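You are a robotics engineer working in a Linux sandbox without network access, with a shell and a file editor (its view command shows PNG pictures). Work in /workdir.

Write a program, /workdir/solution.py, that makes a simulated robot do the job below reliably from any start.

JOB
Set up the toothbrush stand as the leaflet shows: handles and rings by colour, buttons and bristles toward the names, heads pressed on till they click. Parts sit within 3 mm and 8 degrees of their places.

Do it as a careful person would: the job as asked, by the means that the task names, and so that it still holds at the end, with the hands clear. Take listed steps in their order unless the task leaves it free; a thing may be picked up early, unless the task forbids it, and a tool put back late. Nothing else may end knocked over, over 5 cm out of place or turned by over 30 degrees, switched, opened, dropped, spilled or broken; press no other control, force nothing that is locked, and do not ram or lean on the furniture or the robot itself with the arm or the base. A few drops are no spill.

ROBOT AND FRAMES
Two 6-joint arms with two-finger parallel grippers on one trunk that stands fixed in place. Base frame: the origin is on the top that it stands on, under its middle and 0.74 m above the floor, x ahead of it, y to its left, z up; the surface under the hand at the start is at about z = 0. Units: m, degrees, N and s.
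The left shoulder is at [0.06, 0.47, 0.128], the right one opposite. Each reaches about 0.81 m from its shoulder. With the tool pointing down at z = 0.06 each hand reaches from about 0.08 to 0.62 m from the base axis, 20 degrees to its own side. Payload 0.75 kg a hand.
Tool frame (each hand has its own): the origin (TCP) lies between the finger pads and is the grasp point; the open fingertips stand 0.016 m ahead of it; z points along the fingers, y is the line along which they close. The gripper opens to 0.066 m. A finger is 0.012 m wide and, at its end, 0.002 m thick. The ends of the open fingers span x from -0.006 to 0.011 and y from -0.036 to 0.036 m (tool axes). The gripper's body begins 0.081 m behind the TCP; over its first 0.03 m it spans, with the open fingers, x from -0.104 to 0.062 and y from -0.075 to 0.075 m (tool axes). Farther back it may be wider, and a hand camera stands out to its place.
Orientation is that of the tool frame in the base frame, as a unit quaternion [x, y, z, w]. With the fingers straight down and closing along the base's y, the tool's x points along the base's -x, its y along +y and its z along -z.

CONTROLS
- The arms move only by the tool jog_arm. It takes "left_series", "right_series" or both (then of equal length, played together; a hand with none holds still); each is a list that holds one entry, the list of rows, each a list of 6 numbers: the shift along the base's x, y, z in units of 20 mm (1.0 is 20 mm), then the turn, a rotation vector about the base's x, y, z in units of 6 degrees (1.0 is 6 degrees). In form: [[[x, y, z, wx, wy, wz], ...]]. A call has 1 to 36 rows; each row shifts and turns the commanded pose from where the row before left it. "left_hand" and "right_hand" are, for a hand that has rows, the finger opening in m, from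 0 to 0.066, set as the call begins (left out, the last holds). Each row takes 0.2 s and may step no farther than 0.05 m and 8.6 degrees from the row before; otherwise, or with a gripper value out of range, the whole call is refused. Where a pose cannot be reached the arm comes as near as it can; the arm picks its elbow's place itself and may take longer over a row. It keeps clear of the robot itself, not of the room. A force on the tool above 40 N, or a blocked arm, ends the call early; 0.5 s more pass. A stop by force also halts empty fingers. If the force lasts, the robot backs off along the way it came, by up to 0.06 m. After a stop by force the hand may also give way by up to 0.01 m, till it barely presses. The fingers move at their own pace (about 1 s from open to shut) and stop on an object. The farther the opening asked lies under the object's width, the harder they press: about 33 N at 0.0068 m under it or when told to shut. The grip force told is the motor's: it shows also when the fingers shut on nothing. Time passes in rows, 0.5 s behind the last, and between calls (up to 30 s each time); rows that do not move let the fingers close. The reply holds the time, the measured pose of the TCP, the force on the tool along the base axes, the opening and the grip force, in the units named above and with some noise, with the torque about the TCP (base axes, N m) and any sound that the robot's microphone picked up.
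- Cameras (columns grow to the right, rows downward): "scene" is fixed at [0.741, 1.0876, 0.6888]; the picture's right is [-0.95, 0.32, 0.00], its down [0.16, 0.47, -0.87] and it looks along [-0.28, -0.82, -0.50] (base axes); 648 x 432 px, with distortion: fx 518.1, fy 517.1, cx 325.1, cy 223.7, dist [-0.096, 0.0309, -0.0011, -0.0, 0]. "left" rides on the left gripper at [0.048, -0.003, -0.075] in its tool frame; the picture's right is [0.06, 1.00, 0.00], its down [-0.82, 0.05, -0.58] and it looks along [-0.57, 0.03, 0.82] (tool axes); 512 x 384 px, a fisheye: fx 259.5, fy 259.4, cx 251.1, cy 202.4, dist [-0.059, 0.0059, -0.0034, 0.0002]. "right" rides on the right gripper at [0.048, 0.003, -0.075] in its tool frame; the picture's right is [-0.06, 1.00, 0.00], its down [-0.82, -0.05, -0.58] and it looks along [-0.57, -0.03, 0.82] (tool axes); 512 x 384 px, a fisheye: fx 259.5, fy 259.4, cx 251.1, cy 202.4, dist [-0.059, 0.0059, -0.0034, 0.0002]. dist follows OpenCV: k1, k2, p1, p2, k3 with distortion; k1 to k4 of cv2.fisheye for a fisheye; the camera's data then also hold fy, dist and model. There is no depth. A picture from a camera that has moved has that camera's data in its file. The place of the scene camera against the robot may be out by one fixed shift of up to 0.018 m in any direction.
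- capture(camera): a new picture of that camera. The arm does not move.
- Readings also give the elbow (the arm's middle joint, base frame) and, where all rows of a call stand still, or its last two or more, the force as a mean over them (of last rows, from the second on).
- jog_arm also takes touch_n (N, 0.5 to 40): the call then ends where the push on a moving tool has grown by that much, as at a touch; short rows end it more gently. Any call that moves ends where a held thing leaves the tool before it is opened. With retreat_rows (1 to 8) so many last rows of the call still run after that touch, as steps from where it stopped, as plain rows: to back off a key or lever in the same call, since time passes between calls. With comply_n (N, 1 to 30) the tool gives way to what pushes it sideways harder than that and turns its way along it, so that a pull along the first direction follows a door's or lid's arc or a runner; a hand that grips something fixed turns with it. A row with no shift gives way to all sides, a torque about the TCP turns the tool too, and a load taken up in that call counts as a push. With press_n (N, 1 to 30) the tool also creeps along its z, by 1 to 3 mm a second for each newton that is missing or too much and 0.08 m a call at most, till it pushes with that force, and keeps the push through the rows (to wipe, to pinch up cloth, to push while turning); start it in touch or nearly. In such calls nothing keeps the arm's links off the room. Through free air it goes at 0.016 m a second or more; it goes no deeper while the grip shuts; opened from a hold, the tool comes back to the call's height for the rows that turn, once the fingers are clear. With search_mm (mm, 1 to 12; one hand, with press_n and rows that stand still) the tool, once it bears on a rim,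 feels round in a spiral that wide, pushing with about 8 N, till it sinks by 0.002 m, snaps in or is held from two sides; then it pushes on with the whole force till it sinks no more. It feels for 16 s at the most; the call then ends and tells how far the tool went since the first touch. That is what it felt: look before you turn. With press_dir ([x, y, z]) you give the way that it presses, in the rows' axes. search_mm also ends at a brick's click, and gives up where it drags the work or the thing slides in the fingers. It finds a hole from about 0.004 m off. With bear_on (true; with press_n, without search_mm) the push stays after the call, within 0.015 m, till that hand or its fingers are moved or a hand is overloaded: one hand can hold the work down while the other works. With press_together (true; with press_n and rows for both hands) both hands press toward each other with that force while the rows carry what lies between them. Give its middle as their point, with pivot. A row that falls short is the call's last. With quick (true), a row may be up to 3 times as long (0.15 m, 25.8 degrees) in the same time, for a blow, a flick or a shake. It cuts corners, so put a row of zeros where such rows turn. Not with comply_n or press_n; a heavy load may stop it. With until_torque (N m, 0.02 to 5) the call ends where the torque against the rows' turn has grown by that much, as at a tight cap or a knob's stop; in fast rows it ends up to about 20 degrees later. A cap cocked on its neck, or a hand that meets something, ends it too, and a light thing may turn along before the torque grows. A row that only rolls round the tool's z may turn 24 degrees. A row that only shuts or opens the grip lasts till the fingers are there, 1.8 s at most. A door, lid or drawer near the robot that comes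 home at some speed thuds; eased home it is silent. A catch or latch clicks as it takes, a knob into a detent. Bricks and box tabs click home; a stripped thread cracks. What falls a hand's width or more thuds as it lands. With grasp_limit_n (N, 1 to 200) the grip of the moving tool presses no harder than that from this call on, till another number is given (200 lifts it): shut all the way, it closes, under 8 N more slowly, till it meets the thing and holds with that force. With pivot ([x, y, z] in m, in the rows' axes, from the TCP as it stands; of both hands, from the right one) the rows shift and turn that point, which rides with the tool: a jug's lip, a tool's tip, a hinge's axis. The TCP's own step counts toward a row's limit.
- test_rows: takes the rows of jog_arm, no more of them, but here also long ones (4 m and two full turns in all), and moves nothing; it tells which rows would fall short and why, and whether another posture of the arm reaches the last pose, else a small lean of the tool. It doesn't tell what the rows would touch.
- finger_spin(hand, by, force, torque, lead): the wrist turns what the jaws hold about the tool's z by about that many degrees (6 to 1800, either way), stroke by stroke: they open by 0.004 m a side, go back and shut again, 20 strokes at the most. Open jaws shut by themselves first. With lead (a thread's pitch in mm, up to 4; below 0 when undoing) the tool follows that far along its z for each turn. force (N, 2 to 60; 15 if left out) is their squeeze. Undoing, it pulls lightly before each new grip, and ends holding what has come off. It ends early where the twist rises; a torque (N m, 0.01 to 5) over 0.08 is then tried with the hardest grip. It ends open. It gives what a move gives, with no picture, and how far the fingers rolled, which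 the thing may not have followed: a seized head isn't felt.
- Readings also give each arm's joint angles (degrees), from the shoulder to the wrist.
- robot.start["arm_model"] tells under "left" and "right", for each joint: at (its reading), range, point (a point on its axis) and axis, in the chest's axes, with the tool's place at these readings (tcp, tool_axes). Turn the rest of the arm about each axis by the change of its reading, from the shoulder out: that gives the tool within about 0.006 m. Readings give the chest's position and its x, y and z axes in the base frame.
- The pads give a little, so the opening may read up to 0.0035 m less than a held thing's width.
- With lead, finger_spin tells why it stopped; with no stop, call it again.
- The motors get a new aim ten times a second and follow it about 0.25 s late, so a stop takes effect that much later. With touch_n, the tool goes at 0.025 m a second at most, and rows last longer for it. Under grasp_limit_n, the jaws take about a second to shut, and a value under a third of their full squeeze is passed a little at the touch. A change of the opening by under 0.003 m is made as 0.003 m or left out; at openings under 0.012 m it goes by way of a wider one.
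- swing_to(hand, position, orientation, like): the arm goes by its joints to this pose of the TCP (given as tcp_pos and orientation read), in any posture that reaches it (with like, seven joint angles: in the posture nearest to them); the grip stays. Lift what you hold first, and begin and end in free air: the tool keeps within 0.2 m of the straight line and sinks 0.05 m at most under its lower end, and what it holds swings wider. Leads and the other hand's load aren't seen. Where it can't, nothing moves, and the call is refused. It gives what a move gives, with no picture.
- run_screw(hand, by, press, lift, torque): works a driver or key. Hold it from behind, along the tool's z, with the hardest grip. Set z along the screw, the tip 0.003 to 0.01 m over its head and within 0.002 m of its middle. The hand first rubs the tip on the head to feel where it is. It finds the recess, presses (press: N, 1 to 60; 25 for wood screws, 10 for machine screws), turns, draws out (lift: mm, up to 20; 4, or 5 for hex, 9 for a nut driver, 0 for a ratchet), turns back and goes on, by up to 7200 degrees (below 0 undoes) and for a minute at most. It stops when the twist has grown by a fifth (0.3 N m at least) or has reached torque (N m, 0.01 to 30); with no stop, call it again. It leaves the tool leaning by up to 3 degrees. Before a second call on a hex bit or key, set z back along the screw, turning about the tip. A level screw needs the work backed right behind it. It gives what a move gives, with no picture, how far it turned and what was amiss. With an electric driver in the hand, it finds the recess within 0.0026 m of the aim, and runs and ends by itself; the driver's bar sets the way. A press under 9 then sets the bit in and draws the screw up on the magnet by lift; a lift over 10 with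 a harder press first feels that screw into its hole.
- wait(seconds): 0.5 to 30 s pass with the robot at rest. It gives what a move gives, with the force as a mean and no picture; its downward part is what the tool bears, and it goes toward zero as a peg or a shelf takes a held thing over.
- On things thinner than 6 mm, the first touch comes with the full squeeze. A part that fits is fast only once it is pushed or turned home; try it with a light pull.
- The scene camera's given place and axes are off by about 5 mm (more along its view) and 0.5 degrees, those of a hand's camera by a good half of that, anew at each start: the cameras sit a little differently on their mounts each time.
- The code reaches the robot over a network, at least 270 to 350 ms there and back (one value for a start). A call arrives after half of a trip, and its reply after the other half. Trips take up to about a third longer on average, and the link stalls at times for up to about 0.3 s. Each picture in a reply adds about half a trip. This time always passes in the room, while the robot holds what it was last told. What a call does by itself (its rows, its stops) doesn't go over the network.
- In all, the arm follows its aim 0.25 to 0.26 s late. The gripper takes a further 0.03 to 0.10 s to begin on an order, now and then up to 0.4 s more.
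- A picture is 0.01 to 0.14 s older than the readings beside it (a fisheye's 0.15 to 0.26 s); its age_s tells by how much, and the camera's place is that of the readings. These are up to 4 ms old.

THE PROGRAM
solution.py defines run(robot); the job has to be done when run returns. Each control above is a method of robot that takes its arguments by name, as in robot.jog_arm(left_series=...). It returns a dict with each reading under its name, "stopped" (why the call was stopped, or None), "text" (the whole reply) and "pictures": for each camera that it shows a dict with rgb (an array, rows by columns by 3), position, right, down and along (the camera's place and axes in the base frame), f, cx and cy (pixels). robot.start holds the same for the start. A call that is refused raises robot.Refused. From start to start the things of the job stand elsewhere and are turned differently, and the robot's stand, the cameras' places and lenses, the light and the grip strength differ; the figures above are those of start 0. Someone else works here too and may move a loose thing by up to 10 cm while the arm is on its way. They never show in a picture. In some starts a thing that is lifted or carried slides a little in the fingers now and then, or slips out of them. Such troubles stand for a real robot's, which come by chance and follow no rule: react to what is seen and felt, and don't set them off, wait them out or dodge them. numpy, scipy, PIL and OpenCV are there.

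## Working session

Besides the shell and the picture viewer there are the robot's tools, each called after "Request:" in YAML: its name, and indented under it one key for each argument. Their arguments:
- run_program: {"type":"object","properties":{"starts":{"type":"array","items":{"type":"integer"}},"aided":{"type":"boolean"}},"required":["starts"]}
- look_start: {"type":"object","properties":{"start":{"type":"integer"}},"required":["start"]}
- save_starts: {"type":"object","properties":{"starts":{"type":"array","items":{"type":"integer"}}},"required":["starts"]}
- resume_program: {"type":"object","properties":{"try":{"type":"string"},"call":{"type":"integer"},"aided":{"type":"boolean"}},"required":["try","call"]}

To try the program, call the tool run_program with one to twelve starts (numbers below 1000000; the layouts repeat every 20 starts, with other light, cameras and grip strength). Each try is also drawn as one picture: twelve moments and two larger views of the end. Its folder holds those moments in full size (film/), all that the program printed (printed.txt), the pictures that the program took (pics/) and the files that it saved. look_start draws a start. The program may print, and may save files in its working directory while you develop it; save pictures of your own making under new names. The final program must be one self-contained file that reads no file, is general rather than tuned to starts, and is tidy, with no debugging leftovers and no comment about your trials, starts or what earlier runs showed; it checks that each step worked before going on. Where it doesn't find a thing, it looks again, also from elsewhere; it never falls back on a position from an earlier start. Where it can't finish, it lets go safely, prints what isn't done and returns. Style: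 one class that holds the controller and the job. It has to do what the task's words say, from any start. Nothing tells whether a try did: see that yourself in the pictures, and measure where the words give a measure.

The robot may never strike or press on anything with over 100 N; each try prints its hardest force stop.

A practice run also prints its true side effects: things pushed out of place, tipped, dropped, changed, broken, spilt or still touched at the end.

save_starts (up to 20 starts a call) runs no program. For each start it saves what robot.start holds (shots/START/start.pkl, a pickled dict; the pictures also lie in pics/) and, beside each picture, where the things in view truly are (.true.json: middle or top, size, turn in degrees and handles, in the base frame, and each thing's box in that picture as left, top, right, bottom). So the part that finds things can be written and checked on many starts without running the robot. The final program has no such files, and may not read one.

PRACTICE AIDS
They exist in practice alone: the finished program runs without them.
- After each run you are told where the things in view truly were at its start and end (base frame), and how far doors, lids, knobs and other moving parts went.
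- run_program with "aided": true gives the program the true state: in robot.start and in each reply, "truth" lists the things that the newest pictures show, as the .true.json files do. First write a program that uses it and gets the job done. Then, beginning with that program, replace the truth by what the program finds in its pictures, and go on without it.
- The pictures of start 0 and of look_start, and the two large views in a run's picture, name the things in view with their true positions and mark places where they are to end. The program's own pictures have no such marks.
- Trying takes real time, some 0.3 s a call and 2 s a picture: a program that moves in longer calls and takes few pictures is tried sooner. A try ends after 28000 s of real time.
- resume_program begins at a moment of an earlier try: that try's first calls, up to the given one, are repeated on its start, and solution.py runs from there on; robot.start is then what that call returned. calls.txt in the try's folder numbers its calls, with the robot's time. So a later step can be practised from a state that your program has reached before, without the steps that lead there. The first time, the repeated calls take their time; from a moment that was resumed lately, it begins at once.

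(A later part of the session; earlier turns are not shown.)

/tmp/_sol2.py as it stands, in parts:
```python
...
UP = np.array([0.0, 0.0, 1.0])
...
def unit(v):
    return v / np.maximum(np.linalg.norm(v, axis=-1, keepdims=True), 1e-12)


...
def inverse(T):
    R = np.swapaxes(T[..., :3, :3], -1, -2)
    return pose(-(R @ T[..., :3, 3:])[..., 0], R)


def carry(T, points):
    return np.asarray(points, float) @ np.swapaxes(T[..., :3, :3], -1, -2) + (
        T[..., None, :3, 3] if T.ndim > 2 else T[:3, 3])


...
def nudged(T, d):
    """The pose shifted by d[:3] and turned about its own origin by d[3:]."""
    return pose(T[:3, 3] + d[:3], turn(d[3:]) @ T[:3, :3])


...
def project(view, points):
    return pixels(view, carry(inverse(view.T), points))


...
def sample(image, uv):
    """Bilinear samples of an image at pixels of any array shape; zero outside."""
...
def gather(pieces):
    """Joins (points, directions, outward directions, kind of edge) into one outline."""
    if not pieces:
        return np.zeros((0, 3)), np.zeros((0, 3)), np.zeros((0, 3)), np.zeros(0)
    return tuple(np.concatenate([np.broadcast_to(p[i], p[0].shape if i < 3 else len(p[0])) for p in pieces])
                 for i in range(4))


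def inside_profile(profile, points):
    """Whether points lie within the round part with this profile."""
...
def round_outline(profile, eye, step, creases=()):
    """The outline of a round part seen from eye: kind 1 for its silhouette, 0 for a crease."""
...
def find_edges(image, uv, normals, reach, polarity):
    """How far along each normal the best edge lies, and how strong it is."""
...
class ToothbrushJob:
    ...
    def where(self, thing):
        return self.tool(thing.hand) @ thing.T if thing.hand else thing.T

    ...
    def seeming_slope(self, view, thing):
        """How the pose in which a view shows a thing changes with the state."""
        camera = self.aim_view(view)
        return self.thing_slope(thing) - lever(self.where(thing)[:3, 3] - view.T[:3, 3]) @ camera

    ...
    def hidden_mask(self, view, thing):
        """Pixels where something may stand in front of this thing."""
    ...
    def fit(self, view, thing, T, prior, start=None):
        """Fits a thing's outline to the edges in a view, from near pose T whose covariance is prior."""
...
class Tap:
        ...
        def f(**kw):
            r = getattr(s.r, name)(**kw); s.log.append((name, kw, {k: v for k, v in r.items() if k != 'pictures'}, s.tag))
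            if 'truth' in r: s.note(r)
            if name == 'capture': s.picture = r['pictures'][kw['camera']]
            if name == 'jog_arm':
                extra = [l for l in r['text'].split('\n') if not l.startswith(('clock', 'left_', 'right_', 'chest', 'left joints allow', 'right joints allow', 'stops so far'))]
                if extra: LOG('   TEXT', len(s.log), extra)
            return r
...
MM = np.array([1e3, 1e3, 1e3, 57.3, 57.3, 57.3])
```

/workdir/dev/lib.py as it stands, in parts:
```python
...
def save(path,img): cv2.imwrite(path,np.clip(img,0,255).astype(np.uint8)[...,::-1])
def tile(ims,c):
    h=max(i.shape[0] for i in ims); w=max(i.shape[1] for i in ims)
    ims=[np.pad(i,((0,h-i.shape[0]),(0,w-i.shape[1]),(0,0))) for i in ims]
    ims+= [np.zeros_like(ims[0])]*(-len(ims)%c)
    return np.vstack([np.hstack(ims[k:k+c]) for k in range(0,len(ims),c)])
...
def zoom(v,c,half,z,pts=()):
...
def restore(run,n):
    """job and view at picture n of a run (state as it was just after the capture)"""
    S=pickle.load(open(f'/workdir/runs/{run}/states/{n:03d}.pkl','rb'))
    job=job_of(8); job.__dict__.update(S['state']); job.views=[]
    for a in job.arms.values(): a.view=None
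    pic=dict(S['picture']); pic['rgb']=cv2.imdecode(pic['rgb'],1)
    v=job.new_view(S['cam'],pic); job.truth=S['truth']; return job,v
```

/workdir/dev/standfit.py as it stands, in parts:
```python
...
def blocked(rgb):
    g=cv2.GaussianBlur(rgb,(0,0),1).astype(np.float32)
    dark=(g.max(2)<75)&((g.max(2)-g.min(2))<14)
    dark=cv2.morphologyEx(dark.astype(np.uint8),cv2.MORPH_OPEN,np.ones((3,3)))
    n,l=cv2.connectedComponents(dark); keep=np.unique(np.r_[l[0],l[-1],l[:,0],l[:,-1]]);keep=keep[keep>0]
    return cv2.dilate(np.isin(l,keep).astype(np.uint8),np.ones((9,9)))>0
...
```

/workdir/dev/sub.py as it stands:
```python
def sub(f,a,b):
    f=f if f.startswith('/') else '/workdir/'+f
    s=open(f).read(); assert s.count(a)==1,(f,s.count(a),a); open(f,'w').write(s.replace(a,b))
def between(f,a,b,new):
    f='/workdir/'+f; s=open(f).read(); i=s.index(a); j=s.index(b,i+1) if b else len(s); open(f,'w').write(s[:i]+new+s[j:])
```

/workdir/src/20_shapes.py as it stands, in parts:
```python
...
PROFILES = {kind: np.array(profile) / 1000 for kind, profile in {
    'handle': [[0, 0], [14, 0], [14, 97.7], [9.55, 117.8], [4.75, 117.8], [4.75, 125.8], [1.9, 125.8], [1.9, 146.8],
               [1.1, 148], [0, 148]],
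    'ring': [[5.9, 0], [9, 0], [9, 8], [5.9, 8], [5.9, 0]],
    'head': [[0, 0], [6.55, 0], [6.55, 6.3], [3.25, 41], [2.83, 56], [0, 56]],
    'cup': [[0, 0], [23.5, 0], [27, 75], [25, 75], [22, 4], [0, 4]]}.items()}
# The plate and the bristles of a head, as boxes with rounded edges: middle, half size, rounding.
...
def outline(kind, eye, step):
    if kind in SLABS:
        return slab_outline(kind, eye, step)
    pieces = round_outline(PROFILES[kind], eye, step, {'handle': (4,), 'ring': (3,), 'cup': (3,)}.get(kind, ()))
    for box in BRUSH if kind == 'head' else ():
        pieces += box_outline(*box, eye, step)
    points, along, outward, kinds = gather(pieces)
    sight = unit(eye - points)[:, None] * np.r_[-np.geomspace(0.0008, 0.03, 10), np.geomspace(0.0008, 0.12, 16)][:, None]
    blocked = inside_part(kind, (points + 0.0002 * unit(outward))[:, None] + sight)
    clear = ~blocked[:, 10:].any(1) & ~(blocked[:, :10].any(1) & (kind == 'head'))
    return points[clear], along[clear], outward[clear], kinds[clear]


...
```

View /tmp/a.png

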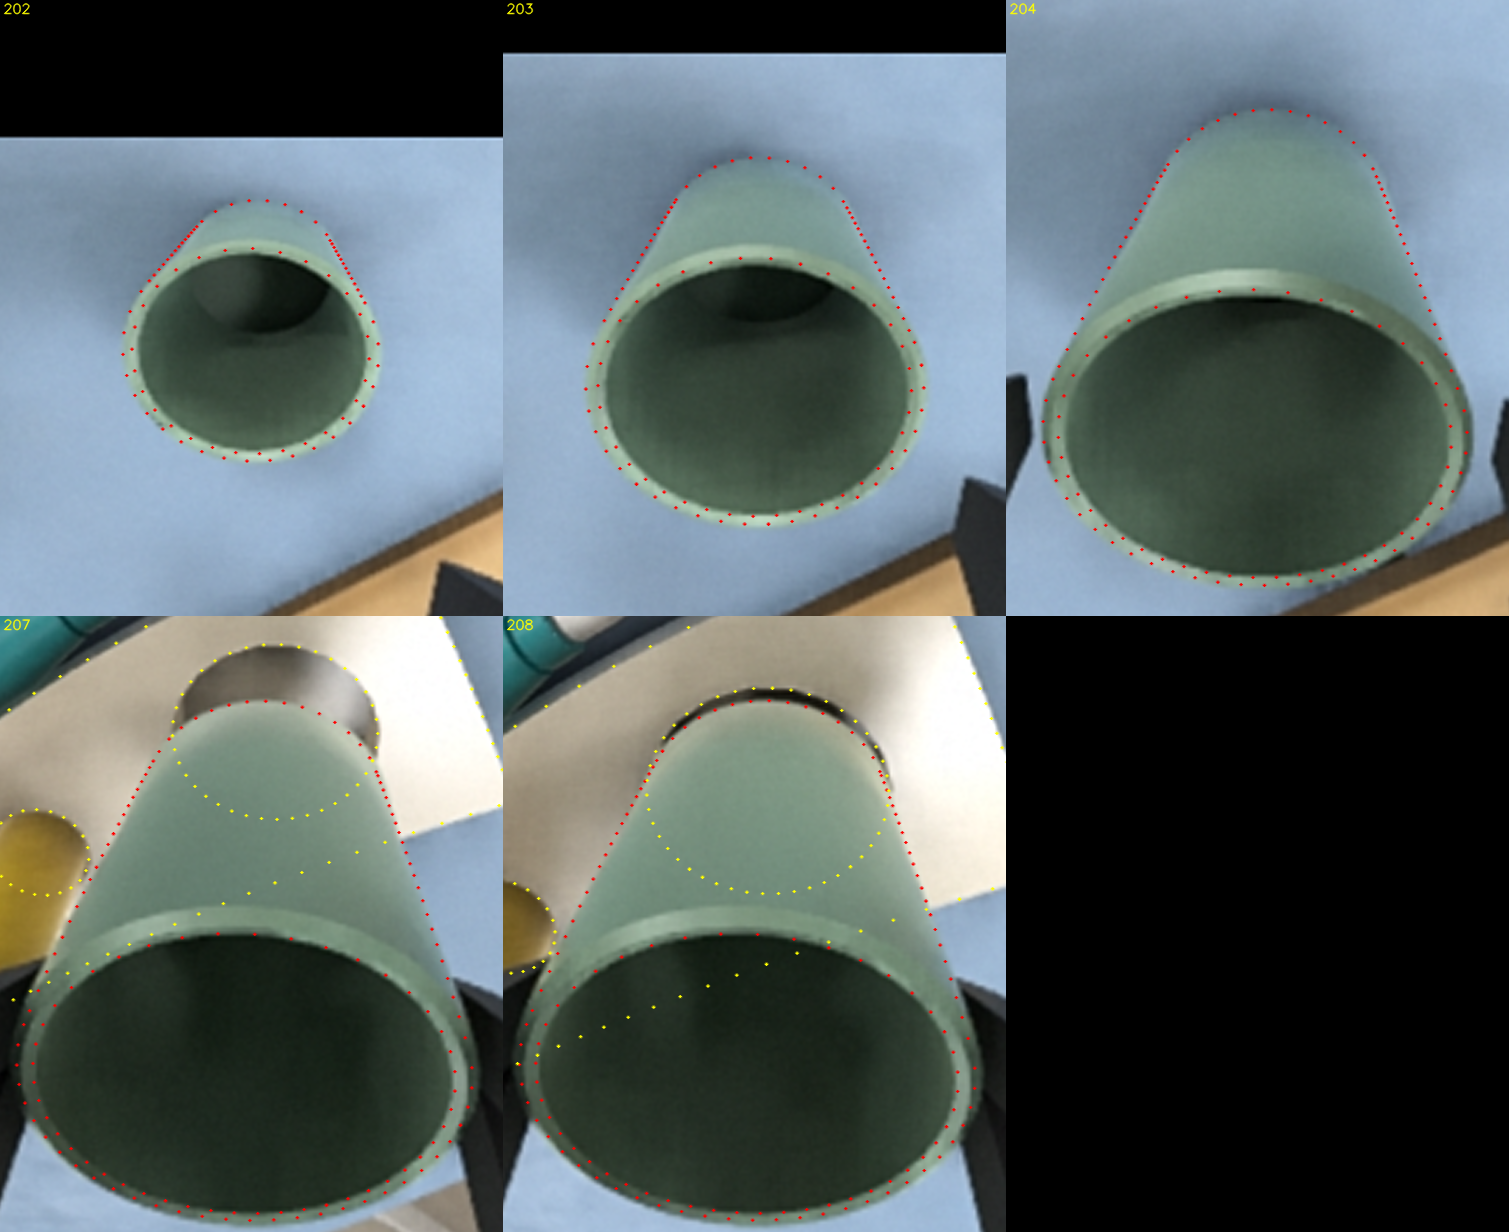

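```bash
cd /workdir && grep -n "cup" runs/018_start2[02]/trace.txt | grep -E "#|plan|SETBACK" | cut -c1-60,60-200 | sed -E 's/ (bloc|boar|leaf|[tbpy]hand|[tbpy]ring|head[0-9]):[FT]//g; s/ stan:F\([^)]*\)[^ ]*/ S/' | grep -E "cup\*?:.\(|plan|SETBACK" | head -40
```

```text
runs/018_start20/trace.txt:162:   #59 l cup:F(1.00,1.00,0.73,74,7)e[10,-2,-1]
runs/018_start20/trace.txt:169:   #62 l cup:F(0.88,1.00,0.68,50,12)e[10,-2,-1]
runs/018_start20/trace.txt:170:   #63 l cup:F(1.00,1.00,0.71,71,0)e[10,-2,-1]
runs/018_start20/trace.txt:226:   #85 l cup:F(1.00,1.00,0.77,79,7)e[9,-1,0]
runs/018_start20/trace.txt:247:   #94 l cup:F(1.00,1.00,0.74,67,14)e[9,-3,0]
runs/018_start20/trace.txt:291:   #113 l cup:T(0.93,0.37)e[9,-2,0]y1 head0:-3~2.0 head1:+0~2.0
runs/018_start20/trace.txt:292:   #114 l cup:F(0.89,0.25)e[9,-2,0]y2 head0:+2~2.0 head2:-6~2.0 head1:+2~2.0
runs/018_start20/trace.txt:706:   #175 l S cup:T(0.47,0.78,0.74,58,5)e[9,-3,0]y1
runs/018_start20/trace.txt:707:   #176 l S cup:F(0.68,0.66,0.79,121,11)e[9,-3,0]y1
runs/018_start20/trace.txt:708:   #177 l cup:F(0.91,0.87,0.71,148,13)e[9,-3,0]y1
runs/018_start20/trace.txt:1025:   plan cup left final pitch 30 w 0.052 worth 1.42
runs/018_start20/trace.txt:1027:   #216 l cup:F(0.69,0.99,0.67,89,24)e[10,-1,0] head1*:G(0.97,0.43,0.25,69,-1)e[-24,85,104]y41t42/0
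runs/018_start20/trace.txt:1028:   #217 l cup:F(0.85,0.97,0.64,108,3)e[10,-1,0] head1*:G(0.94,0.38,0.19,48,-1)e[15,53,99]y-12t41/88
runs/018_start20/trace.txt:1029:   #218 l cup:F(0.95,0.96,0.69,113,16)e[10,-1,0] head1*:G(0.97,0.38,0.19,50,-1)e[16,54,63]y-12t41/88
runs/018_start20/trace.txt:1031:   #219 l cup*:F(0.82,0.99,0.61,75,1)e[11,-2,0] head1*:H(0.48,0.27,0.22,19,-1)e[15,49,91]y-14t41/88
runs/018_start20/trace.txt:1032:   plan cup* left final pitch 31 w None worth 1.00
runs/018_start20/trace.txt:1034:   #220 l S cup*:T(0.82,1.00,0.60,72,-1)e[8,-5,-1]t15/15 head1*:T(0.48,0.36,0.17,19,-1)e[95,-21,112]y-62t43/90
runs/018_start20/trace.txt:1036:SETBACK 1268 cup: the left arm did not arrive
runs/018_start20/trace.txt:1038:   plan cup* left final pitch 31 w None worth 1.09
runs/018_start20/trace.txt:1041:SETBACK 1269 cup: the left arm did not arrive
runs/018_start20/trace.txt:1043:   plan cup* left final pitch 31 w None worth 1.27
runs/018_start20/trace.txt:1046:SETBACK 1270 cup: the left arm did not arrive
runs/018_start20/trace.txt:1048:   plan cup* left final pitch 31 w None worth 1.32
runs/018_start20/trace.txt:1051:SETBACK 1271 cup: the left arm did not arrive
runs/018_start20/trace.txt:1053:   plan cup* left final pitch 31 w None worth 1.25
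runs/018_start20/trace.txt:1056:SETBACK 1272 cup: the left arm did not arrive
runs/018_start20/trace.txt:1058:   plan cup* left final pitch 31 w None worth 1.37
runs/018_start20/trace.txt:1061:SETBACK 1273 cup: the left arm did not arrive
runs/018_start20/trace.txt:1063:   plan cup* left final pitch 31 w None worth 1.63
runs/018_start20/trace.txt:1066:SETBACK 1274 cup: the left arm did not arrive
runs/018_start20/trace.txt:1068:   plan cup* left final pitch 31 w None worth 1.71
runs/018_start20/trace.txt:1071:SETBACK 1275 cup: the left arm did not arrive
runs/018_start20/trace.txt:1073:   plan cup* left final pitch 31 w None worth 1.69
runs/018_start20/trace.txt:1076:SETBACK 1276 cup: the left arm did not arrive
runs/018_start20/trace.txt:1078:   plan cup* left final pitch 31 w None worth 2.06
runs/018_start20/trace.txt:1081:SETBACK 1277 cup: the left arm did not arrive
runs/018_start20/trace.txt:1083:   plan cup* left final pitch 31 w None worth 1.90
runs/018_start20/trace.txt:1086:SETBACK 1278 cup: the left arm did not arrive
runs/018_start20/trace.txt:1088:   plan cup* left final pitch 31 w None worth 1.95
runs/018_start20/trace.txt:1091:SETBACK 1279 cup: the left arm did not arrive
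```

```bash
cd /workdir && cat > /tmp/a.py <<'E'
exec(open('/workdir/dev/lib.py').read())
from scipy.optimize import least_squares
V=[restore('018_start30',n) for n in (202,203,204,205,206,207,208)]
def prof(p): return np.array([[0,0],[p[0],0],[p[1],p[2]],[p[3],75],[p[4],75],[22,4],[0,4]])/1000
def pts(p,eye):
    P,A,O,K=gather(round_outline(prof(p),eye,.003,(4,)))
    sight = unit(eye - P)[:, None] * np.geomspace(0.0008, 0.12, 16)[:, None]
    c=~inside_profile(prof(p),(P+.0002*unit(O))[:,None]+sight).any(1)
    return P[c],A[c],O[c],K[c]
p=np.array([23.5,27,73.5,26.2,24.5]); X=np.zeros((len(V),6))
PR=[]
for job,v in V:
    s=job.seeming_slope(v,job.cup); PR.append(np.linalg.inv(np.linalg.cholesky(s@job.covariance@s.T+np.diag([.0003]*3+[.002]*3)**2)))
for it,reach in enumerate((5,4,3,2,2,2)):
    E=[]
    for (job,v),x in zip(V,X):
        T=nudged(job.where(job.cup),x); eye=carry(inverse(T),v.T[:3,3]); P,A,O,K=pts(p,eye)
        W=carry(T,P); uv=project(v,W); n=unit((project(v,carry(T,P+1e-5*A))-uv)[:,::-1]*[1,-1])
        n*=np.sign(((project(v,carry(T,P+1e-4*O))-uv)*n).sum(1))[:,None]
        m,s=find_edges(v.image,uv,n,reach,np.zeros(len(uv)))
        ok=(sample(1-v.blocked.astype(np.float32),uv)>.9)&(s>3)
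        E.append((P[ok],uv[ok]+n[ok]*m[ok,None],n[ok],m[ok]))
    p0=p.copy()
    def res(z):
        q=z[:5]; out=[(q-[23.5,27,73.5,26.2,24.5])/1.5]
        a,b=prof(p0),prof(q)
        for (job,v),x,(P,uv,n,m),pr in zip(V,z[5:].reshape(-1,6),E,PR):
            r=np.hypot(P[:,0],P[:,1]); rz=np.c_[r,P[:,2]]; d=np.zeros_like(rz)
            best=np.full(len(r),9.)
            for i in range(len(a)-1):
                t=np.clip((rz-a[i])@(a[i+1]-a[i])/np.square(a[i+1]-a[i]).sum(),0,1)[:,None]; e=np.linalg.norm(rz-a[i]-t*(a[i+1]-a[i]),axis=1)
                k=e<best; best[k]=e[k]; d[k]=((b[i]-a[i])*(1-t)+t*(b[i+1]-a[i+1]))[k]
            Q=np.c_[P[:,:2]*((r+d[:,0])/r)[:,None],P[:,2]+d[:,1]]
            out+=[((project(v,carry(nudged(job.where(job.cup),x),Q))-uv)*n).sum(1)/.4,pr@x]
        return np.concatenate(out)
    z=least_squares(res,np.r_[p,X.ravel()],loss='cauchy',x_scale=np.r_[np.ones(5),np.full(X.size,1e-3)]).x; p=z[:5]; X=z[5:].reshape(-1,6)
    print(p.round(2),[round((np.abs(e[3])<.8).mean(),2) for e in E])
print((X*MM).round(1))
E
OMP_NUM_THREADS=1 python3 /tmp/a.py
```

```text
[23.91 26.42 76.57 26.75 24.11] [np.float64(0.11), np.float64(0.3), np.float64(0.23), np.float64(0.33), np.float64(0.36), np.float64(0.44), np.float64(0.44)]
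[24.05 26.13 73.54 26.2  24.21] [np.float64(0.85), np.float64(0.81), np.float64(0.79), np.float64(0.82), np.float64(0.71), np.float64(0.79), np.float64(0.71)]
[24.04 26.07 73.53 26.95 24.13] [np.float64(0.64), np.float64(0.66), np.float64(0.64), np.float64(0.66), np.float64(0.67), np.float64(0.67), np.float64(0.64)]
[23.94 26.09 73.09 27.24 24.11] [np.float64(0.9), np.float64(0.73), np.float64(0.7), np.float64(0.8), np.float64(0.81), np.float64(0.79), np.float64(0.8)]
[23.94 26.08 73.01 27.25 24.12] [np.float64(0.91), np.float64(0.83), np.float64(0.85), np.float64(0.85), np.float64(0.85), np.float64(0.86), np.float64(0.85)]
[23.94 26.09 73.09 27.25 24.12] [np.float64(0.92), np.float64(0.83), np.float64(0.85), np.float64(0.84), np.float64(0.85), np.float64(0.85), np.float64(0.85)]
[[ 0.7 -2.  -0.1 -0.3 -0.2  0.1]
 [ 0.2 -1.1 -0.3 -0.2 -0.   0. ]
 [ 0.3 -1.2 -0.  -0.3 -0.   0.1]
 [-0.1 -0.1 -0.4 -0.   0.  -0. ]
 [ 0.3  0.3  0.9  0.1 -1.1  1.7]
 [ 0.3  0.4  0.9 -0.4 -0.9 -0.3]
 [ 0.2  0.1  0.9 -0.6 -0.8  0.2]]
```

```bash
cd /workdir && python3 - <<'E'
s=open('/tmp/a.py').read()
s=s.replace("[[0,0],[p[0],0],[p[1],p[2]],[p[3],75],[p[4],75],[22,4],[0,4]]","[[0,0],[p[0],0],[p[5],20],[p[6],40],[p[7],58],[p[1],p[2]],[p[3],75],[p[4],75],[22,4],[0,4]]").replace("(4,)))","(7,)))")
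s=s.replace("[23.5,27,73.5,26.2,24.5]","[23.94,26.1,73,27.2,24.1,24.5,25.1,25.6]").replace("z[:5]","z[:8]").replace("z[5:]","z[8:]").replace("np.ones(5)","np.ones(8)").replace("(5,4,3,2,2,2)","(3,2,2,2)")
s=s.replace("V=[restore('018_start30',n) for n in (202,203,204,205,206,207,208)]","V=[restore('018_start30',n) for n in (202,203,204,205,206,207,208)]+[restore('018_start20',n) for n in (176,177,217,218)]")
s=s.replace("ok=(sample(1-v.blocked.astype(np.float32),uv)>.9)","ok=(sample(1-job.hidden_mask(v,job.cup).astype(np.float32),uv)>.9)")
s+='''
ims=[]
for k in (2,5,7,8):
    job,v=V[k]; T=nudged(job.where(job.cup),X[k]); eye=carry(inverse(T),v.T[:3,3])
    d=np.linalg.norm(eye-.04*UP)
    ims.append(zoom(v,project(v,carry(T,.05*UP)),(9/d,9/d),d*42,[(project(v,carry(T,pts(p,eye)[0])),(255,0,0))]))
save('/tmp/a.png',tile(ims,2))
'''
open('/tmp/a.py','w').write(s)
E
OMP_NUM_THREADS=1 python3 /tmp/a.py | cut -c1-60 | head -4
```

```text
[24.29 27.15 74.5  27.37 24.23 24.57 25.01 26.28] [np.float6
[24.34 27.42 74.92 27.42 24.25 24.53 25.03 26.22] [np.float6
[24.34 27.39 74.77 27.37 24.23 24.5  25.04 26.21] [np.float6
[24.34 27.41 75.25 27.35 24.22 24.49 25.03 26.2 ] [np.float6
```

View /tmp/a.png

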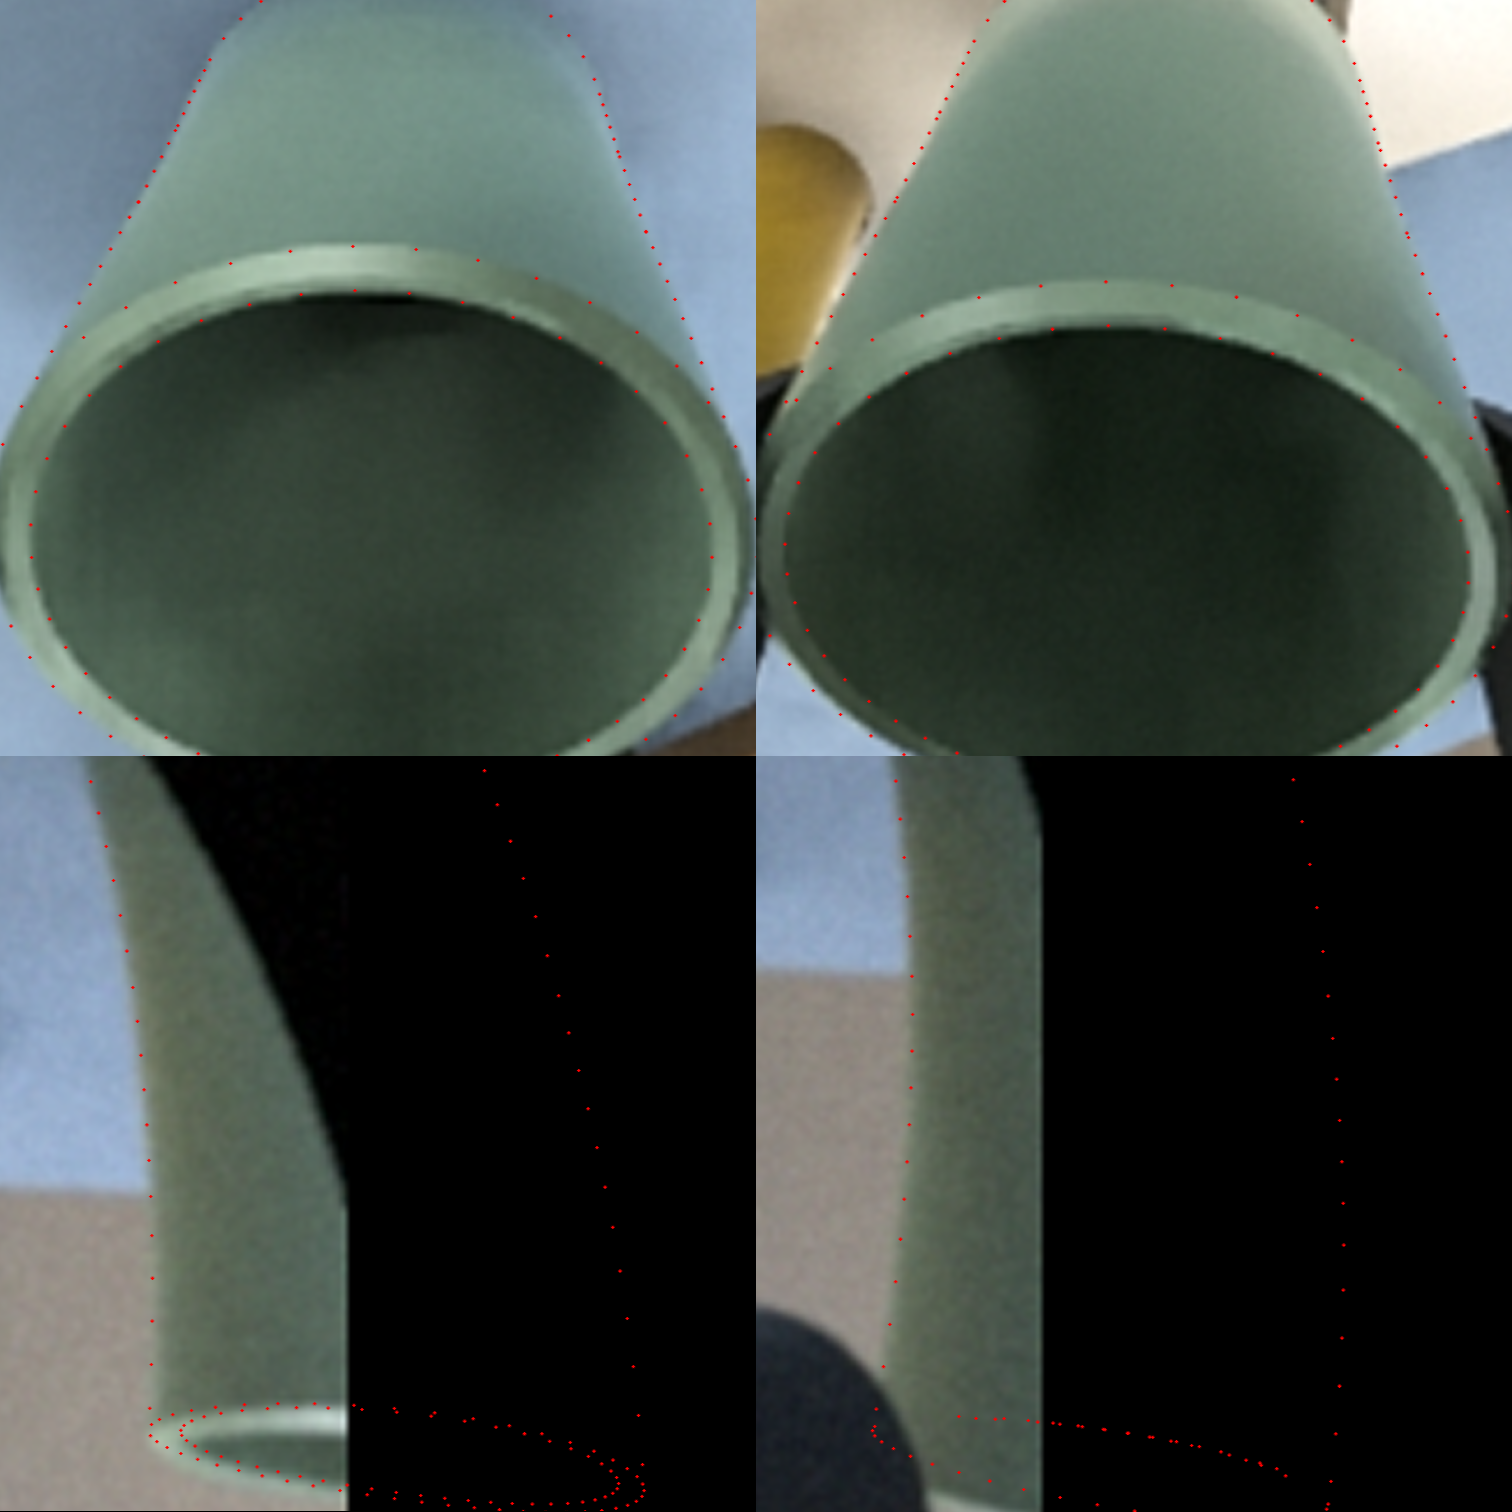

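```bash
cd /workdir && python3 - <<'E'
s=open('/tmp/a.py').read()
s=s.replace("[[0,0],[p[0],0],[p[5],20],[p[6],40],[p[7],58],[p[1],p[2]],[p[3],75],[p[4],75],[22,4],[0,4]]","[[0,0],[p[0],0],[p[0],p[5]],[p[1],p[2]],[p[3],p[6]],[p[4],p[7]],[22,4],[0,4]]").replace("(7,)))","(5,)))")
s=s.replace("[23.94,26.1,73,27.2,24.1,24.5,25.1,25.6]","[24,27,73,25.8,24.3,26,75,74.5]").replace("(3,2,2,2)","(3,2,2,2,2)").replace("/1.5]","/[.5,.5,2,1,1,8,.3,1]]")
s=s.replace("*n).sum(1)/.4","*n).sum(1)/.4+.15/.4")
open('/tmp/a.py','w').write(s)
E
OMP_NUM_THREADS=1 python3 /tmp/a.py | sed 's/np.float64//g' | head -5
```

```text
[24.25 27.1  71.49 24.21 24.38 27.42 74.48 74.42] [(0.17), (0.22), (0.23), (0.75), (0.44), (0.41), (0.45), (0.25), (0.15), (0.17), (0.25)]
[24.43 27.18 71.09 23.81 24.82 27.12 74.96 74.08] [(0.61), (0.67), (0.65), (0.92), (0.9), (0.92), (0.94), (0.74), (0.89), (0.79), (0.81)]
[24.43 27.1  70.81 24.03 24.55 27.37 74.96 74.34] [(0.72), (0.7), (0.76), (0.94), (0.91), (0.92), (0.95), (0.86), (0.85), (0.81), (0.9)]
[24.43 27.09 70.08 24.06 24.46 27.21 74.97 74.38] [(0.75), (0.71), (0.77), (0.95), (0.92), (0.94), (0.94), (0.86), (0.93), (0.84), (0.89)]
[24.41 27.04 69.02 24.07 24.44 27.22 74.98 74.31] [(0.74), (0.75), (0.81), (0.95), (0.91), (0.95), (0.94), (0.83), (0.86), (0.88), (0.9)]
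```

```bash
cd /workdir && cat > /tmp/b.py <<'E'
exec(open('/workdir/dev/lib.py').read())
job,v=restore('018_start30',204); job2,v2=restore('018_start30',212); job3,v3=restore('018_start20',176)
ims=[zoom(v,(262,150),(90,70),4.2),zoom(v2,(255,185),(90,70),4.2)]
save('/tmp/a.png',tile(ims,2))
E
OMP_NUM_THREADS=1 python3 /tmp/b.py
```

```text
(no output)
```

View /tmp/a.png

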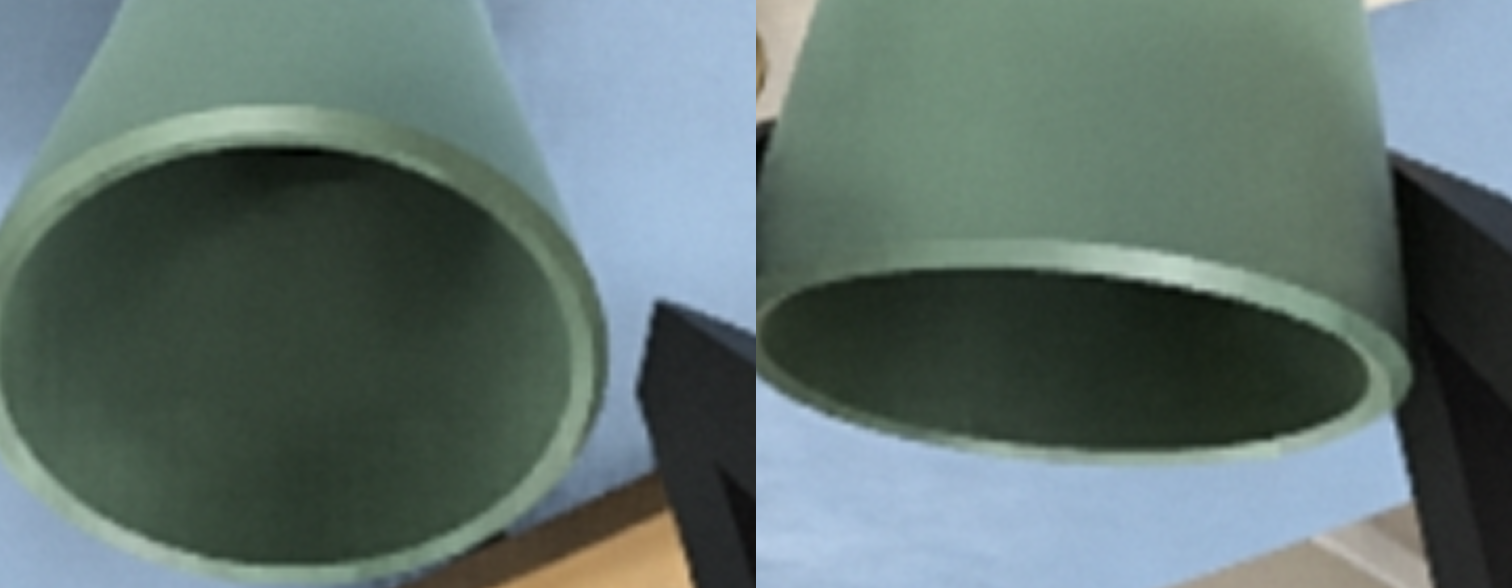

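```bash
cd /workdir && python3 - <<'E'
exec(open('dev/sub.py').read())
sub('src/20_shapes.py',"'cup': (3,)}","'cup': (3, 5)}")
sub('src/20_shapes.py',"'cup': [[0, 0], [23.5, 0], [27, 75], [25, 75], [22, 4], [0, 4]]","'cup': [[0, 0], [24, 0], [24, 25], [27, 73.5], [25.7, 75], [24.4, 74], [21.5, 4], [0, 4]]")
E
cat > /tmp/b.py <<'E'
exec(open('/workdir/dev/lib.py').read())
V=[restore('018_start30',n) for n in (202,203,204,205,206,207,208)]+[restore('018_start20',n) for n in (176,177,216,217,218)]
PR=[]
for job,v in V:
    s=job.seeming_slope(v,job.cup); PR.append(s@job.covariance@s.T+np.diag([.0003]*3+[.002]*3)**2); m=job.hidden_mask(v,job.cup); job.hidden_mask=lambda v,t,m=m:m
def score(p,show=False):
    PROFILES['cup']=np.array([[0,0],[24,0],[24,p[0]],[p[1],p[2]],[p[3],75],[p[4],p[5]],[21.5,4],[0,4]])/1000
    F=[job.fit(v,job.cup,job.where(job.cup),pr) for (job,v),pr in zip(V,PR)]
    if show: print(p.round(2),[round(float(f.support),2) for f in F])
    return np.mean([f.support for f in F])
p=np.array([25,27,73.5,25.7,24.4,74]); s=score(p,1); rng=np.random.default_rng(0)
for i in range(250):
    q=p+rng.normal(size=6)*[3,.15,.4,.3,.15,.4]*(rng.random(6)<.5); t=score(q)
    if t>s: p,s=q,t
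score(p,1)
E
time OMP_NUM_THREADS=1 python3 /tmp/b.py
```

```text
[25.  27.  73.5 25.7 24.4 74. ] [0.91, 0.83, 0.78, 0.94, 0.87, 0.93, 0.89, 0.74, 0.94, 0.93, 0.92, 0.6]
[27.91 26.96 73.39 25.73 23.95 73.76] [0.92, 0.88, 0.85, 0.96, 0.91, 0.95, 0.94, 0.73, 0.94, 0.97, 0.91, 0.62]
real	0m59.755s
user	0m58.945s
sys	0m0.163s
```

```bash
cd /workdir && python3 - <<'E'
exec(open('dev/sub.py').read())
sub('src/20_shapes.py',"[24, 25], [27, 73.5], [25.7, 75], [24.4, 74]","[24, 28], [27, 73.4], [25.7, 75], [24, 73.8]")
E
for s in 20 22 28; do echo == $s; grep -E "bring [a-z]|SETBACK|plan|in_place.*True|END|thud" runs/018_start$s/trace.txt | grep -v "#" | grep -vE "find|study|pick|fit_in|feel_in|let_go|push_down|plan [a-z0-9]*\* .* final|in_place" | sed -E 's/^ +//; s/\[[0-9]+s\] //; s/ worth.*//; s/SETBACK [0-9]+/!/; s/; the commanded.*//' | cut -c1-110 | uniq -c | awk '{c=$1; $1=""; printf "%s%s |", $0, (c>1?" x"c:"")}' | sed 's/| [0-9]* bring/\n/g' | cut -c1-600; echo; done
```

```text
== 20
 44 bring yhand | plan yhand right final pitch 15 w 0.028 
 phand | plan phand right final pitch 15 w 0.028 
 bhand | plan bhand right final pitch 15 w 0.028 
 thand | plan thand right final pitch 15 w 0.028 
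 yring | plan yring left final pitch 40 w 0.018 
 pring | plan pring left final pitch 50 w 0.018 
 bring | plan bring left final pitch 60 w 0.018 
 tring | plan tring left relay [0.34 0.005] pitch 20 w 0.018 | plan tring* left relay [0.37 0.095] pitch 20 w None | plan tring right final pitch 30 w 0.018 
 head0 | plan head0 left final pitch 60 w 0.011 | ! head: the head does not go in x4 | ! head: the left arm was stopped: stopped in row 6 (left hand): the held thing left the tool | ! head: something is not where it was x2 | ! head: no way to handle the head x9 
 head1 | plan head1 left final pitch 60 w 0.0086 | ! head: the head does not go in | ! head: the left arm did not arrive x15 
 head2 | ! head: the left arm did not arrive x16 
 head3 | ! head: the left arm did not arrive x7 | ! head: the left arm was stopped: stopped in row 2 (left hand): the force on the tool passed its limit at 41 N | plan head3 left relay [0.37 0.035] pitch 10 w 0.011 | TEXT 1184 ['heard: thud, thud'] | plan head3* left relay [0.355 0.02 ] pitch 11 w None | ! head: something is not where it was | plan head3 left relay [0.34 0.11] pitch 60 w 0.0086 | plan head3* left relay [0.37 0.035] pitch 61 w None | ! head: something is not where it was | ! head: no way to handle the head x4 
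 cup | plan cup left final pitch 30 w 0.052 | ! cup: the left arm did not arrive x16 | END 1285 220 2584s |

== 22
 46 bring yhand | plan yhand right final pitch 0 w 0.028 
 phand | plan phand right final pitch 15 w 0.028 
 bhand | plan bhand right final pitch 15 w 0.028 
 thand | plan thand right final pitch 15 w 0.028 
 yring | plan yring left final pitch 0 w 0.018 
 pring | plan pring left final pitch 10 w 0.018 
 bring | plan bring left final pitch 20 w 0.018 
 tring | plan tring left final pitch 60 w 0.018 | ! teal ring: the left arm was stopped: stopped in row 7 (left hand): the force on the tool passed its limit at | plan tring* left relay [0.114 0.174] pitch 61 w None | plan tring left final pitch 30 w 0.018 
 head0 | plan head0 left final pitch 10 w 0.011 | ! head: the left arm did not arrive x16 
 head1 | plan head1 left final pitch 40 w 0.011 | TEXT 547 ['heard: thud'] | ! head: the left arm did not arrive | plan head1 left final pitch 40 w 0.011 | ! head: the left arm did not arrive | plan head1 left final pitch 40 w 0.011 | ! head: the left arm did not arrive | plan head1 left final pitch 40 w 0.011 | ! head: the left arm did not arrive | plan head1 left final pitch 40 w 0.011 | ! head: the left arm did not arrive | plan head1 left final pitch 40 w 0.011 | ! head: the left arm did not arrive | plan head1 left final pitch 30 w 0.0086 | ! head: the left arm did not arrive | plan head1
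 head2 | plan head2 left relay [0.25 0.025] pitch 10 w 0.011 | ! head: the left arm did not arrive | plan head2 left relay [0.235 0.025] pitch 10 w 0.011 | ! head: the left arm did not arrive | plan head2 left relay [0.235 0.085] pitch 10 w 0.011 | ! head: the left arm did not arrive | plan head2 left relay [ 0.22 -0.02] pitch 10 w 0.011 | ! head: the left arm did not arrive | plan head2 left relay [0.22 0.025] pitch 10 w 0.011 | ! head: the left arm did not arrive | plan head2 left relay [ 0.25 -0.005] pitch 10 w 0.011 | ! head: the left arm did not arrive | plan head2 left relay [ 0.25 -0.03
 head3 | ! head: the left arm did not arrive x5 | ! head: the left arm was stopped: stopped in row 4 (left hand): the force on the tool passed its limit at 47 N | plan head3 left final pitch -45 w 0.0086 | ! head: the left arm did not arrive x10 
 cup | plan cup left final pitch 15 w 0.052 | TEXT 658 ['heard: thud'] | ! cup: the left arm did not arrive | plan cup left final pitch 15 w 0.052 | ! cup: the left arm did not arrive | plan cup left final pitch 15 w 0.052 | ! cup: the left arm did not arrive | plan cup left final pitch 15 w 0.052 | ! cup: the left arm did not arrive | plan cup left final pitch 15 w 0.052 | ! cup: the left arm did not arrive | plan cup left final pitch 15 w 0.052 | ! cup: the left arm did not arrive | plan cup left final pitch 15 w 0.052 | ! cup: the left arm did not arrive | plan cup left final pitch 0 w 0.05

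== 28
 46 bring thand | ! teal handle: the left arm was stopped: stopped in row 24 (left hand): the arm was blocked (upper arm on some | ! teal handle: the left arm was stopped: stopped in row 36 (left hand): the arm was blocked (upper arm on some | ! teal handle: the left arm was stopped: stopped in row 4 (left hand): the arm was blocked (upper arm on somet | ! teal handle: the left arm was stopped: stopped in row 5 (left hand): the arm was blocked (upper arm on somet x2 | ! teal handle: the left arm was stopped: stopped in row 4 (left hand): the arm was blocked (upper arm on somet x3 | ! teal hand
 bhand | plan bhand left final pitch 15 w 0.028 
 phand | plan phand left final pitch 15 w 0.028 
 yhand | plan yhand left final pitch 45 w 0.028 
 tring | plan tring left final pitch 10 w 0.018 | ! teal ring: the right arm did not arrive x16 
 bring | ! blue ring: the right arm did not arrive x3 | TEXT 251 ['heard: thud', 'hardest press of base, trunk or arm so far: 54 N', 'stopped in row 4 (right hand): t | ! blue ring: the right arm was stopped: stopped in row 4 (right hand): the force on the tool passed its limit | ! blue ring: the right arm did not arrive x12 
 pring | ! pink ring: the right arm was stopped: stopped in row 17 (right hand): the arm was blocked | plan pring right final pitch 0 w 0.018 
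 yring | plan yring right final pitch 0 w 0.018 
 head0 | plan head0 right relay [0.12 0.11] pitch 10 w 0.011 | plan head0* right relay [0.075 0.065] pitch 10 w None | plan head0 left final pitch 10 w 0.011 
 head1 | plan head1 right final pitch 40 w 0.011 | plan head1* right relay [0.045 0.155] pitch 37 w None | ! head: something is not where it was | ! head: no way to handle the head x14 
 head2 | plan head2 right final pitch 10 w 0.011 | ! head: no free way for the left arm | plan head2 right final pitch 10 w 0.011 | ! head: no free way for the left arm | plan head2 right final pitch 0 w 0.011 | ! head: no free way for the left arm | plan head2 right final pitch 0 w 0.011 | ! head: no free way for the left arm | plan head2 right final pitch 10 w 0.011 | ! head: no free way for the left arm | plan head2 right final pitch 0 w 0.011 | ! head: no free way for the left arm | plan head2 right final pitch 0 w 0.011 | ! head: no free way for the left arm | plan head2 right final pitch
 head3 | ! head: the right arm did not arrive x16 
 cup | ! cup: the right arm did not arrive x16 | END 532 125 1042s |
```

```bash
cd /workdir && cat > dev/seg.sh <<'E'
#!/bin/bash
# seg.sh run pattern before after [width] [nth]
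n=$(grep -n -- "$2" /workdir/runs/$1/trace.txt | sed -n ${6:-1}p | cut -d: -f1)
sed -n $((n-$3)),$((n+$4))p /workdir/runs/$1/trace.txt | sed -E 's/ (bloc|boar|leaf|[tbpy]hand|[tbpy]ring|head[0-9]|cup):[FT]( |$)/ /g; s/ (bloc|boar|leaf|[tbpy]hand|[tbpy]ring|head[0-9]|cup):[FT]( |$)/ /g; s/ (bloc|boar|leaf|[tbpy]hand|[tbpy]ring|head[0-9]|cup):[FT]( |$)/ /g; s/ stan:F\([^)]*\)[^ ]*/ S/; s/ stan:H\([^)]*\)[^ ]*//; s/\[[0-9]+s\] //; s/^ +//; s/  +/ /g' | cut -c1-${5:-170}
E
chmod +x dev/seg.sh; dev/seg.sh 018_start22 "did not arrive" 8 0 330; echo; dev/seg.sh 018_start22 "SETBACK" 22 1 200; echo; dev/seg.sh 018_start28 "right arm did not arrive" 7 0 330; echo; dev/seg.sh 018_start28 "plan head1 right" 0 24 200
```

```text
#138 l head0:F(0.96,0.67)e[8,2,0]y-1 head0:+1~2.0
shut 0.0099 26.1
#139 l S head0*:F(0.67,0.43)e[8,1,-1]y-1 head0*:-1~2.0
plan head0* left final pitch 8 w None worth 1.00
523 fit_in head0* 
#140 l S yhand:H(0.00,0.00)e[3,0,0]y-0 head0*:H(0.00,0.00,0.69,62,-1)e[3,-1,-2]y2t26/27
#141 l S yhand:F(0.45,0.86,0.92,91,6)e[3,0,0]y-0 head0*:F(0.69,0.84,0.84,76,9)e[5,0,-1]y-3t24/23
TEXT 529 ['left hand out of reach, approached as far as the arm can: row 11 (row 11: joint 5 at its end (1 is at the shoulder); short by 0.007 m and 3.0 degrees)']
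SETBACK 529 head: the left arm did not arrive

#117 l thand:H(0.00,0.00)e[0,-1,0]y1 tring*:F(0.00,0.00,0.87,34,2)e[0,-1,0]t0/3
396 touch F0 aside [-0. -0.2] above 17.6 lean 0.8 yaw 0.0 miss [-0.1 -1.2 14.6] [-0.3, 5.1, 21.0] 0.0158
397 touch F0 aside [-0.1 -0.7] above 17.6 lean 1.1 yaw 0.0 miss [-0.1 -0.6 5.6] [-1.1, 2.4, 17.0] 0.0158
402 touch F0 aside [-0.1 0.3] above 16.9 lean 0.4 yaw 0.0 miss [-0.3 -1.3 13.9] [-2.1, 6.5, 22.6] 0.0158
403 touch F0 aside [-0.4 -0. ] above 17.2 lean 0.7 yaw 0.0 miss [-0.3 -0.4 5.2] [-1.1, 2.9, 19.4] 0.0158
408 touch F0 aside [0.3 0.9] above 16.6 lean 0.9 yaw 0.0 miss [-0.9 -0.7 13.6] [-2.4, 6.0, 22.1] 0.0158
409 touch F0 aside [0.1 1.1] above 16.6 lean 1.0 yaw 0.0 miss [-0.2 0.2 4.6] [-1.3, 2.5, 19.8] 0.0158
414 touch F0 aside [1.6 1. ] above 17.5 lean 1.1 yaw 0.0 miss [-0.2 -0.6 14.5] [-1.8, 6.2, 24.9] 0.0158
415 touch F0 aside [2. 1.] above 17.3 lean 1.0 yaw 0.0 miss [0.4 0. 5.3] [-1.6, 2.2, 21.7] 0.0158
#118 l thand:H(0.00,0.00)e[0,-1,0]y1 tring*:F(0.00,0.00,1.00,26,2)e[0,-1,1]t2/5
422 touch F0 aside [-3.5 -0.4] above 18.0 lean 1.6 yaw 0.0 miss [-0.3 0. 15. ] [-3.9, 12.0, 28.2] 0.0158
423 touch F0 aside [-3. -0.7] above 18.3 lean 1.7 yaw 0.0 miss [ 0.4 -0.3 6.3] [-1.0, 5.9, 25.1] 0.0158
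428 touch F0 aside [-0.9 2.1] above 16.6 lean 0.6 yaw 0.0 miss [-0. -0.3 13.6] [-2.5, 7.4, 29.6] 0.0158
429 touch F0 aside [-1.1 2. ] above 16.9 lean 0.8 yaw 0.0 miss [-0.2 -0.1 4.9] [-1.3, 4.2, 26.8] 0.0158
434 touch F0 aside [ 1.7 -2.4] above 16.5 lean 1.0 yaw 0.0 miss [-0.8 -0.9 13.5] [-3.0, 13.3, 32.2] 0.0158
435 touch F0 aside [ 1.7 -2.3] above 16.5 lean 1.3 yaw 0.0 miss [-0. 0. 4.5] [-2.7, 11.6, 26.4] 0.0158
440 touch F0 aside [1.1 2.3] above 16.7 lean 1.4 yaw 0.0 miss [-1. 0.1 13.7] [-2.4, 7.8, 35.2] 0.0158
441 touch F0 aside [1.2 2.1] above 16.8 lean 2.1 yaw 0.0 miss [ 0.1 -0.3 4.8] [-1.2, 1.2, 30.8] 0.0158
#119 l thand:H(0.00,0.00)e[0,-1,0]y1 tring*:F(0.00,0.00,0.79,31,0)e[0,-1,0]t2/4
448 touch F0 aside [-2.5 -1.5] above 17.7 lean 1.4 yaw 0.0 miss [ 0.1 -0. 14.7] [-0.8, 11.8, 37.7] 0.0158
449 touch F0 aside [-2.6 -1.3] above 17.9 lean 1.5 yaw 0.0 miss [-0.1 0.2 5.9] [-1.6, 12.3, 33.2] 0.0158
TEXT 454 ['stopped in row 7 (left hand): the force on the tool passed its limit at 43 N (the readings are from after the stop); the commanded pose is now the measured one']
SETBACK 454 teal ring: the left arm was stopped: stopped in row 7 (left hand): the force on the tool passed its limit at 43 N (the readings are from after the stop); the commanded pose is now the meas
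454 recover

find tring True 2 score 0.96 [ 0.064 -0.123 0. ] e[-2,0,0]
in_place tring False [ 425. -124.2 0.3 -0. ] 0 e[-2,0,0]
plan tring left final pitch 10 w 0.018 worth 1.47
220 pick tring 
TEXT 221 ["right hand out of reach, approached as far as the arm can: row 27 (row 27: the arm can't take that pose from this posture; short by 0.005 m and 1.0 degrees)", 'hardest press of base, trunk or arm so far: 54 N']
TEXT 222 ['hardest press of base, trunk or arm so far: 54 N']
TEXT 223 ['hardest press of base, trunk or arm so far: 54 N']
SETBACK 223 teal ring: the right arm did not arrive

plan head1 right final pitch 40 w 0.011 worth 0.90
417 pick head1 
TEXT 418 ['hardest press of base, trunk or arm so far: 54 N']
TEXT 419 ['hardest press of base, trunk or arm so far: 54 N']
TEXT 420 ['hardest press of base, trunk or arm so far: 54 N']
TEXT 421 ['hardest press of base, trunk or arm so far: 54 N']
#106 r head1:F(0.93,0.65)e[-3,-1,0]y-0 head1:+1~2.0
TEXT 423 ['hardest press of base, trunk or arm so far: 54 N']
#107 r cup:G(0.62,0.00)e[-94,451,752]t1/88 head1:F(0.94,0.90)e[-4,-1,0]y-0 head1:+0~2.0
TEXT 425 ['hardest press of base, trunk or arm so far: 54 N']
#108 r head1:F(0.52,0.99,0.83,125,0)e[-4,-1,0]y-0
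TEXT 427 ['hardest press of base, trunk or arm so far: 54 N']
TEXT 428 ['hardest press of base, trunk or arm so far: 54 N']
TEXT 429 ['hardest press of base, trunk or arm so far: 54 N']
TEXT 430 ['hardest press of base, trunk or arm so far: 54 N']
shut 0.0099 32.9
TEXT 431 ['hardest press of base, trunk or arm so far: 54 N']
#109 r cup:G(0.76,0.00)e[-94,451,752]t1/88 head1*:F(0.34,1.00,0.80,83,15)e[-2,0,-3]y-0t3/0
plan head1* right relay [0.045 0.155] pitch 37 w None worth 0.60
432 set_down head1* 
TEXT 433 ['hardest press of base, trunk or arm so far: 54 N']
TEXT 434 ['hardest press of base, trunk or arm so far: 54 N']
#110 r head1*:F(0.73,0.74,0.81,84,4)e[-2,1,-4]y0t3/7
TEXT 436 ['hardest press of base, trunk or arm so far: 54 N']
#111 r head1*:F(0.77,0.70,0.83,83,2)e[-2,0,-4]y-0t1/4
```

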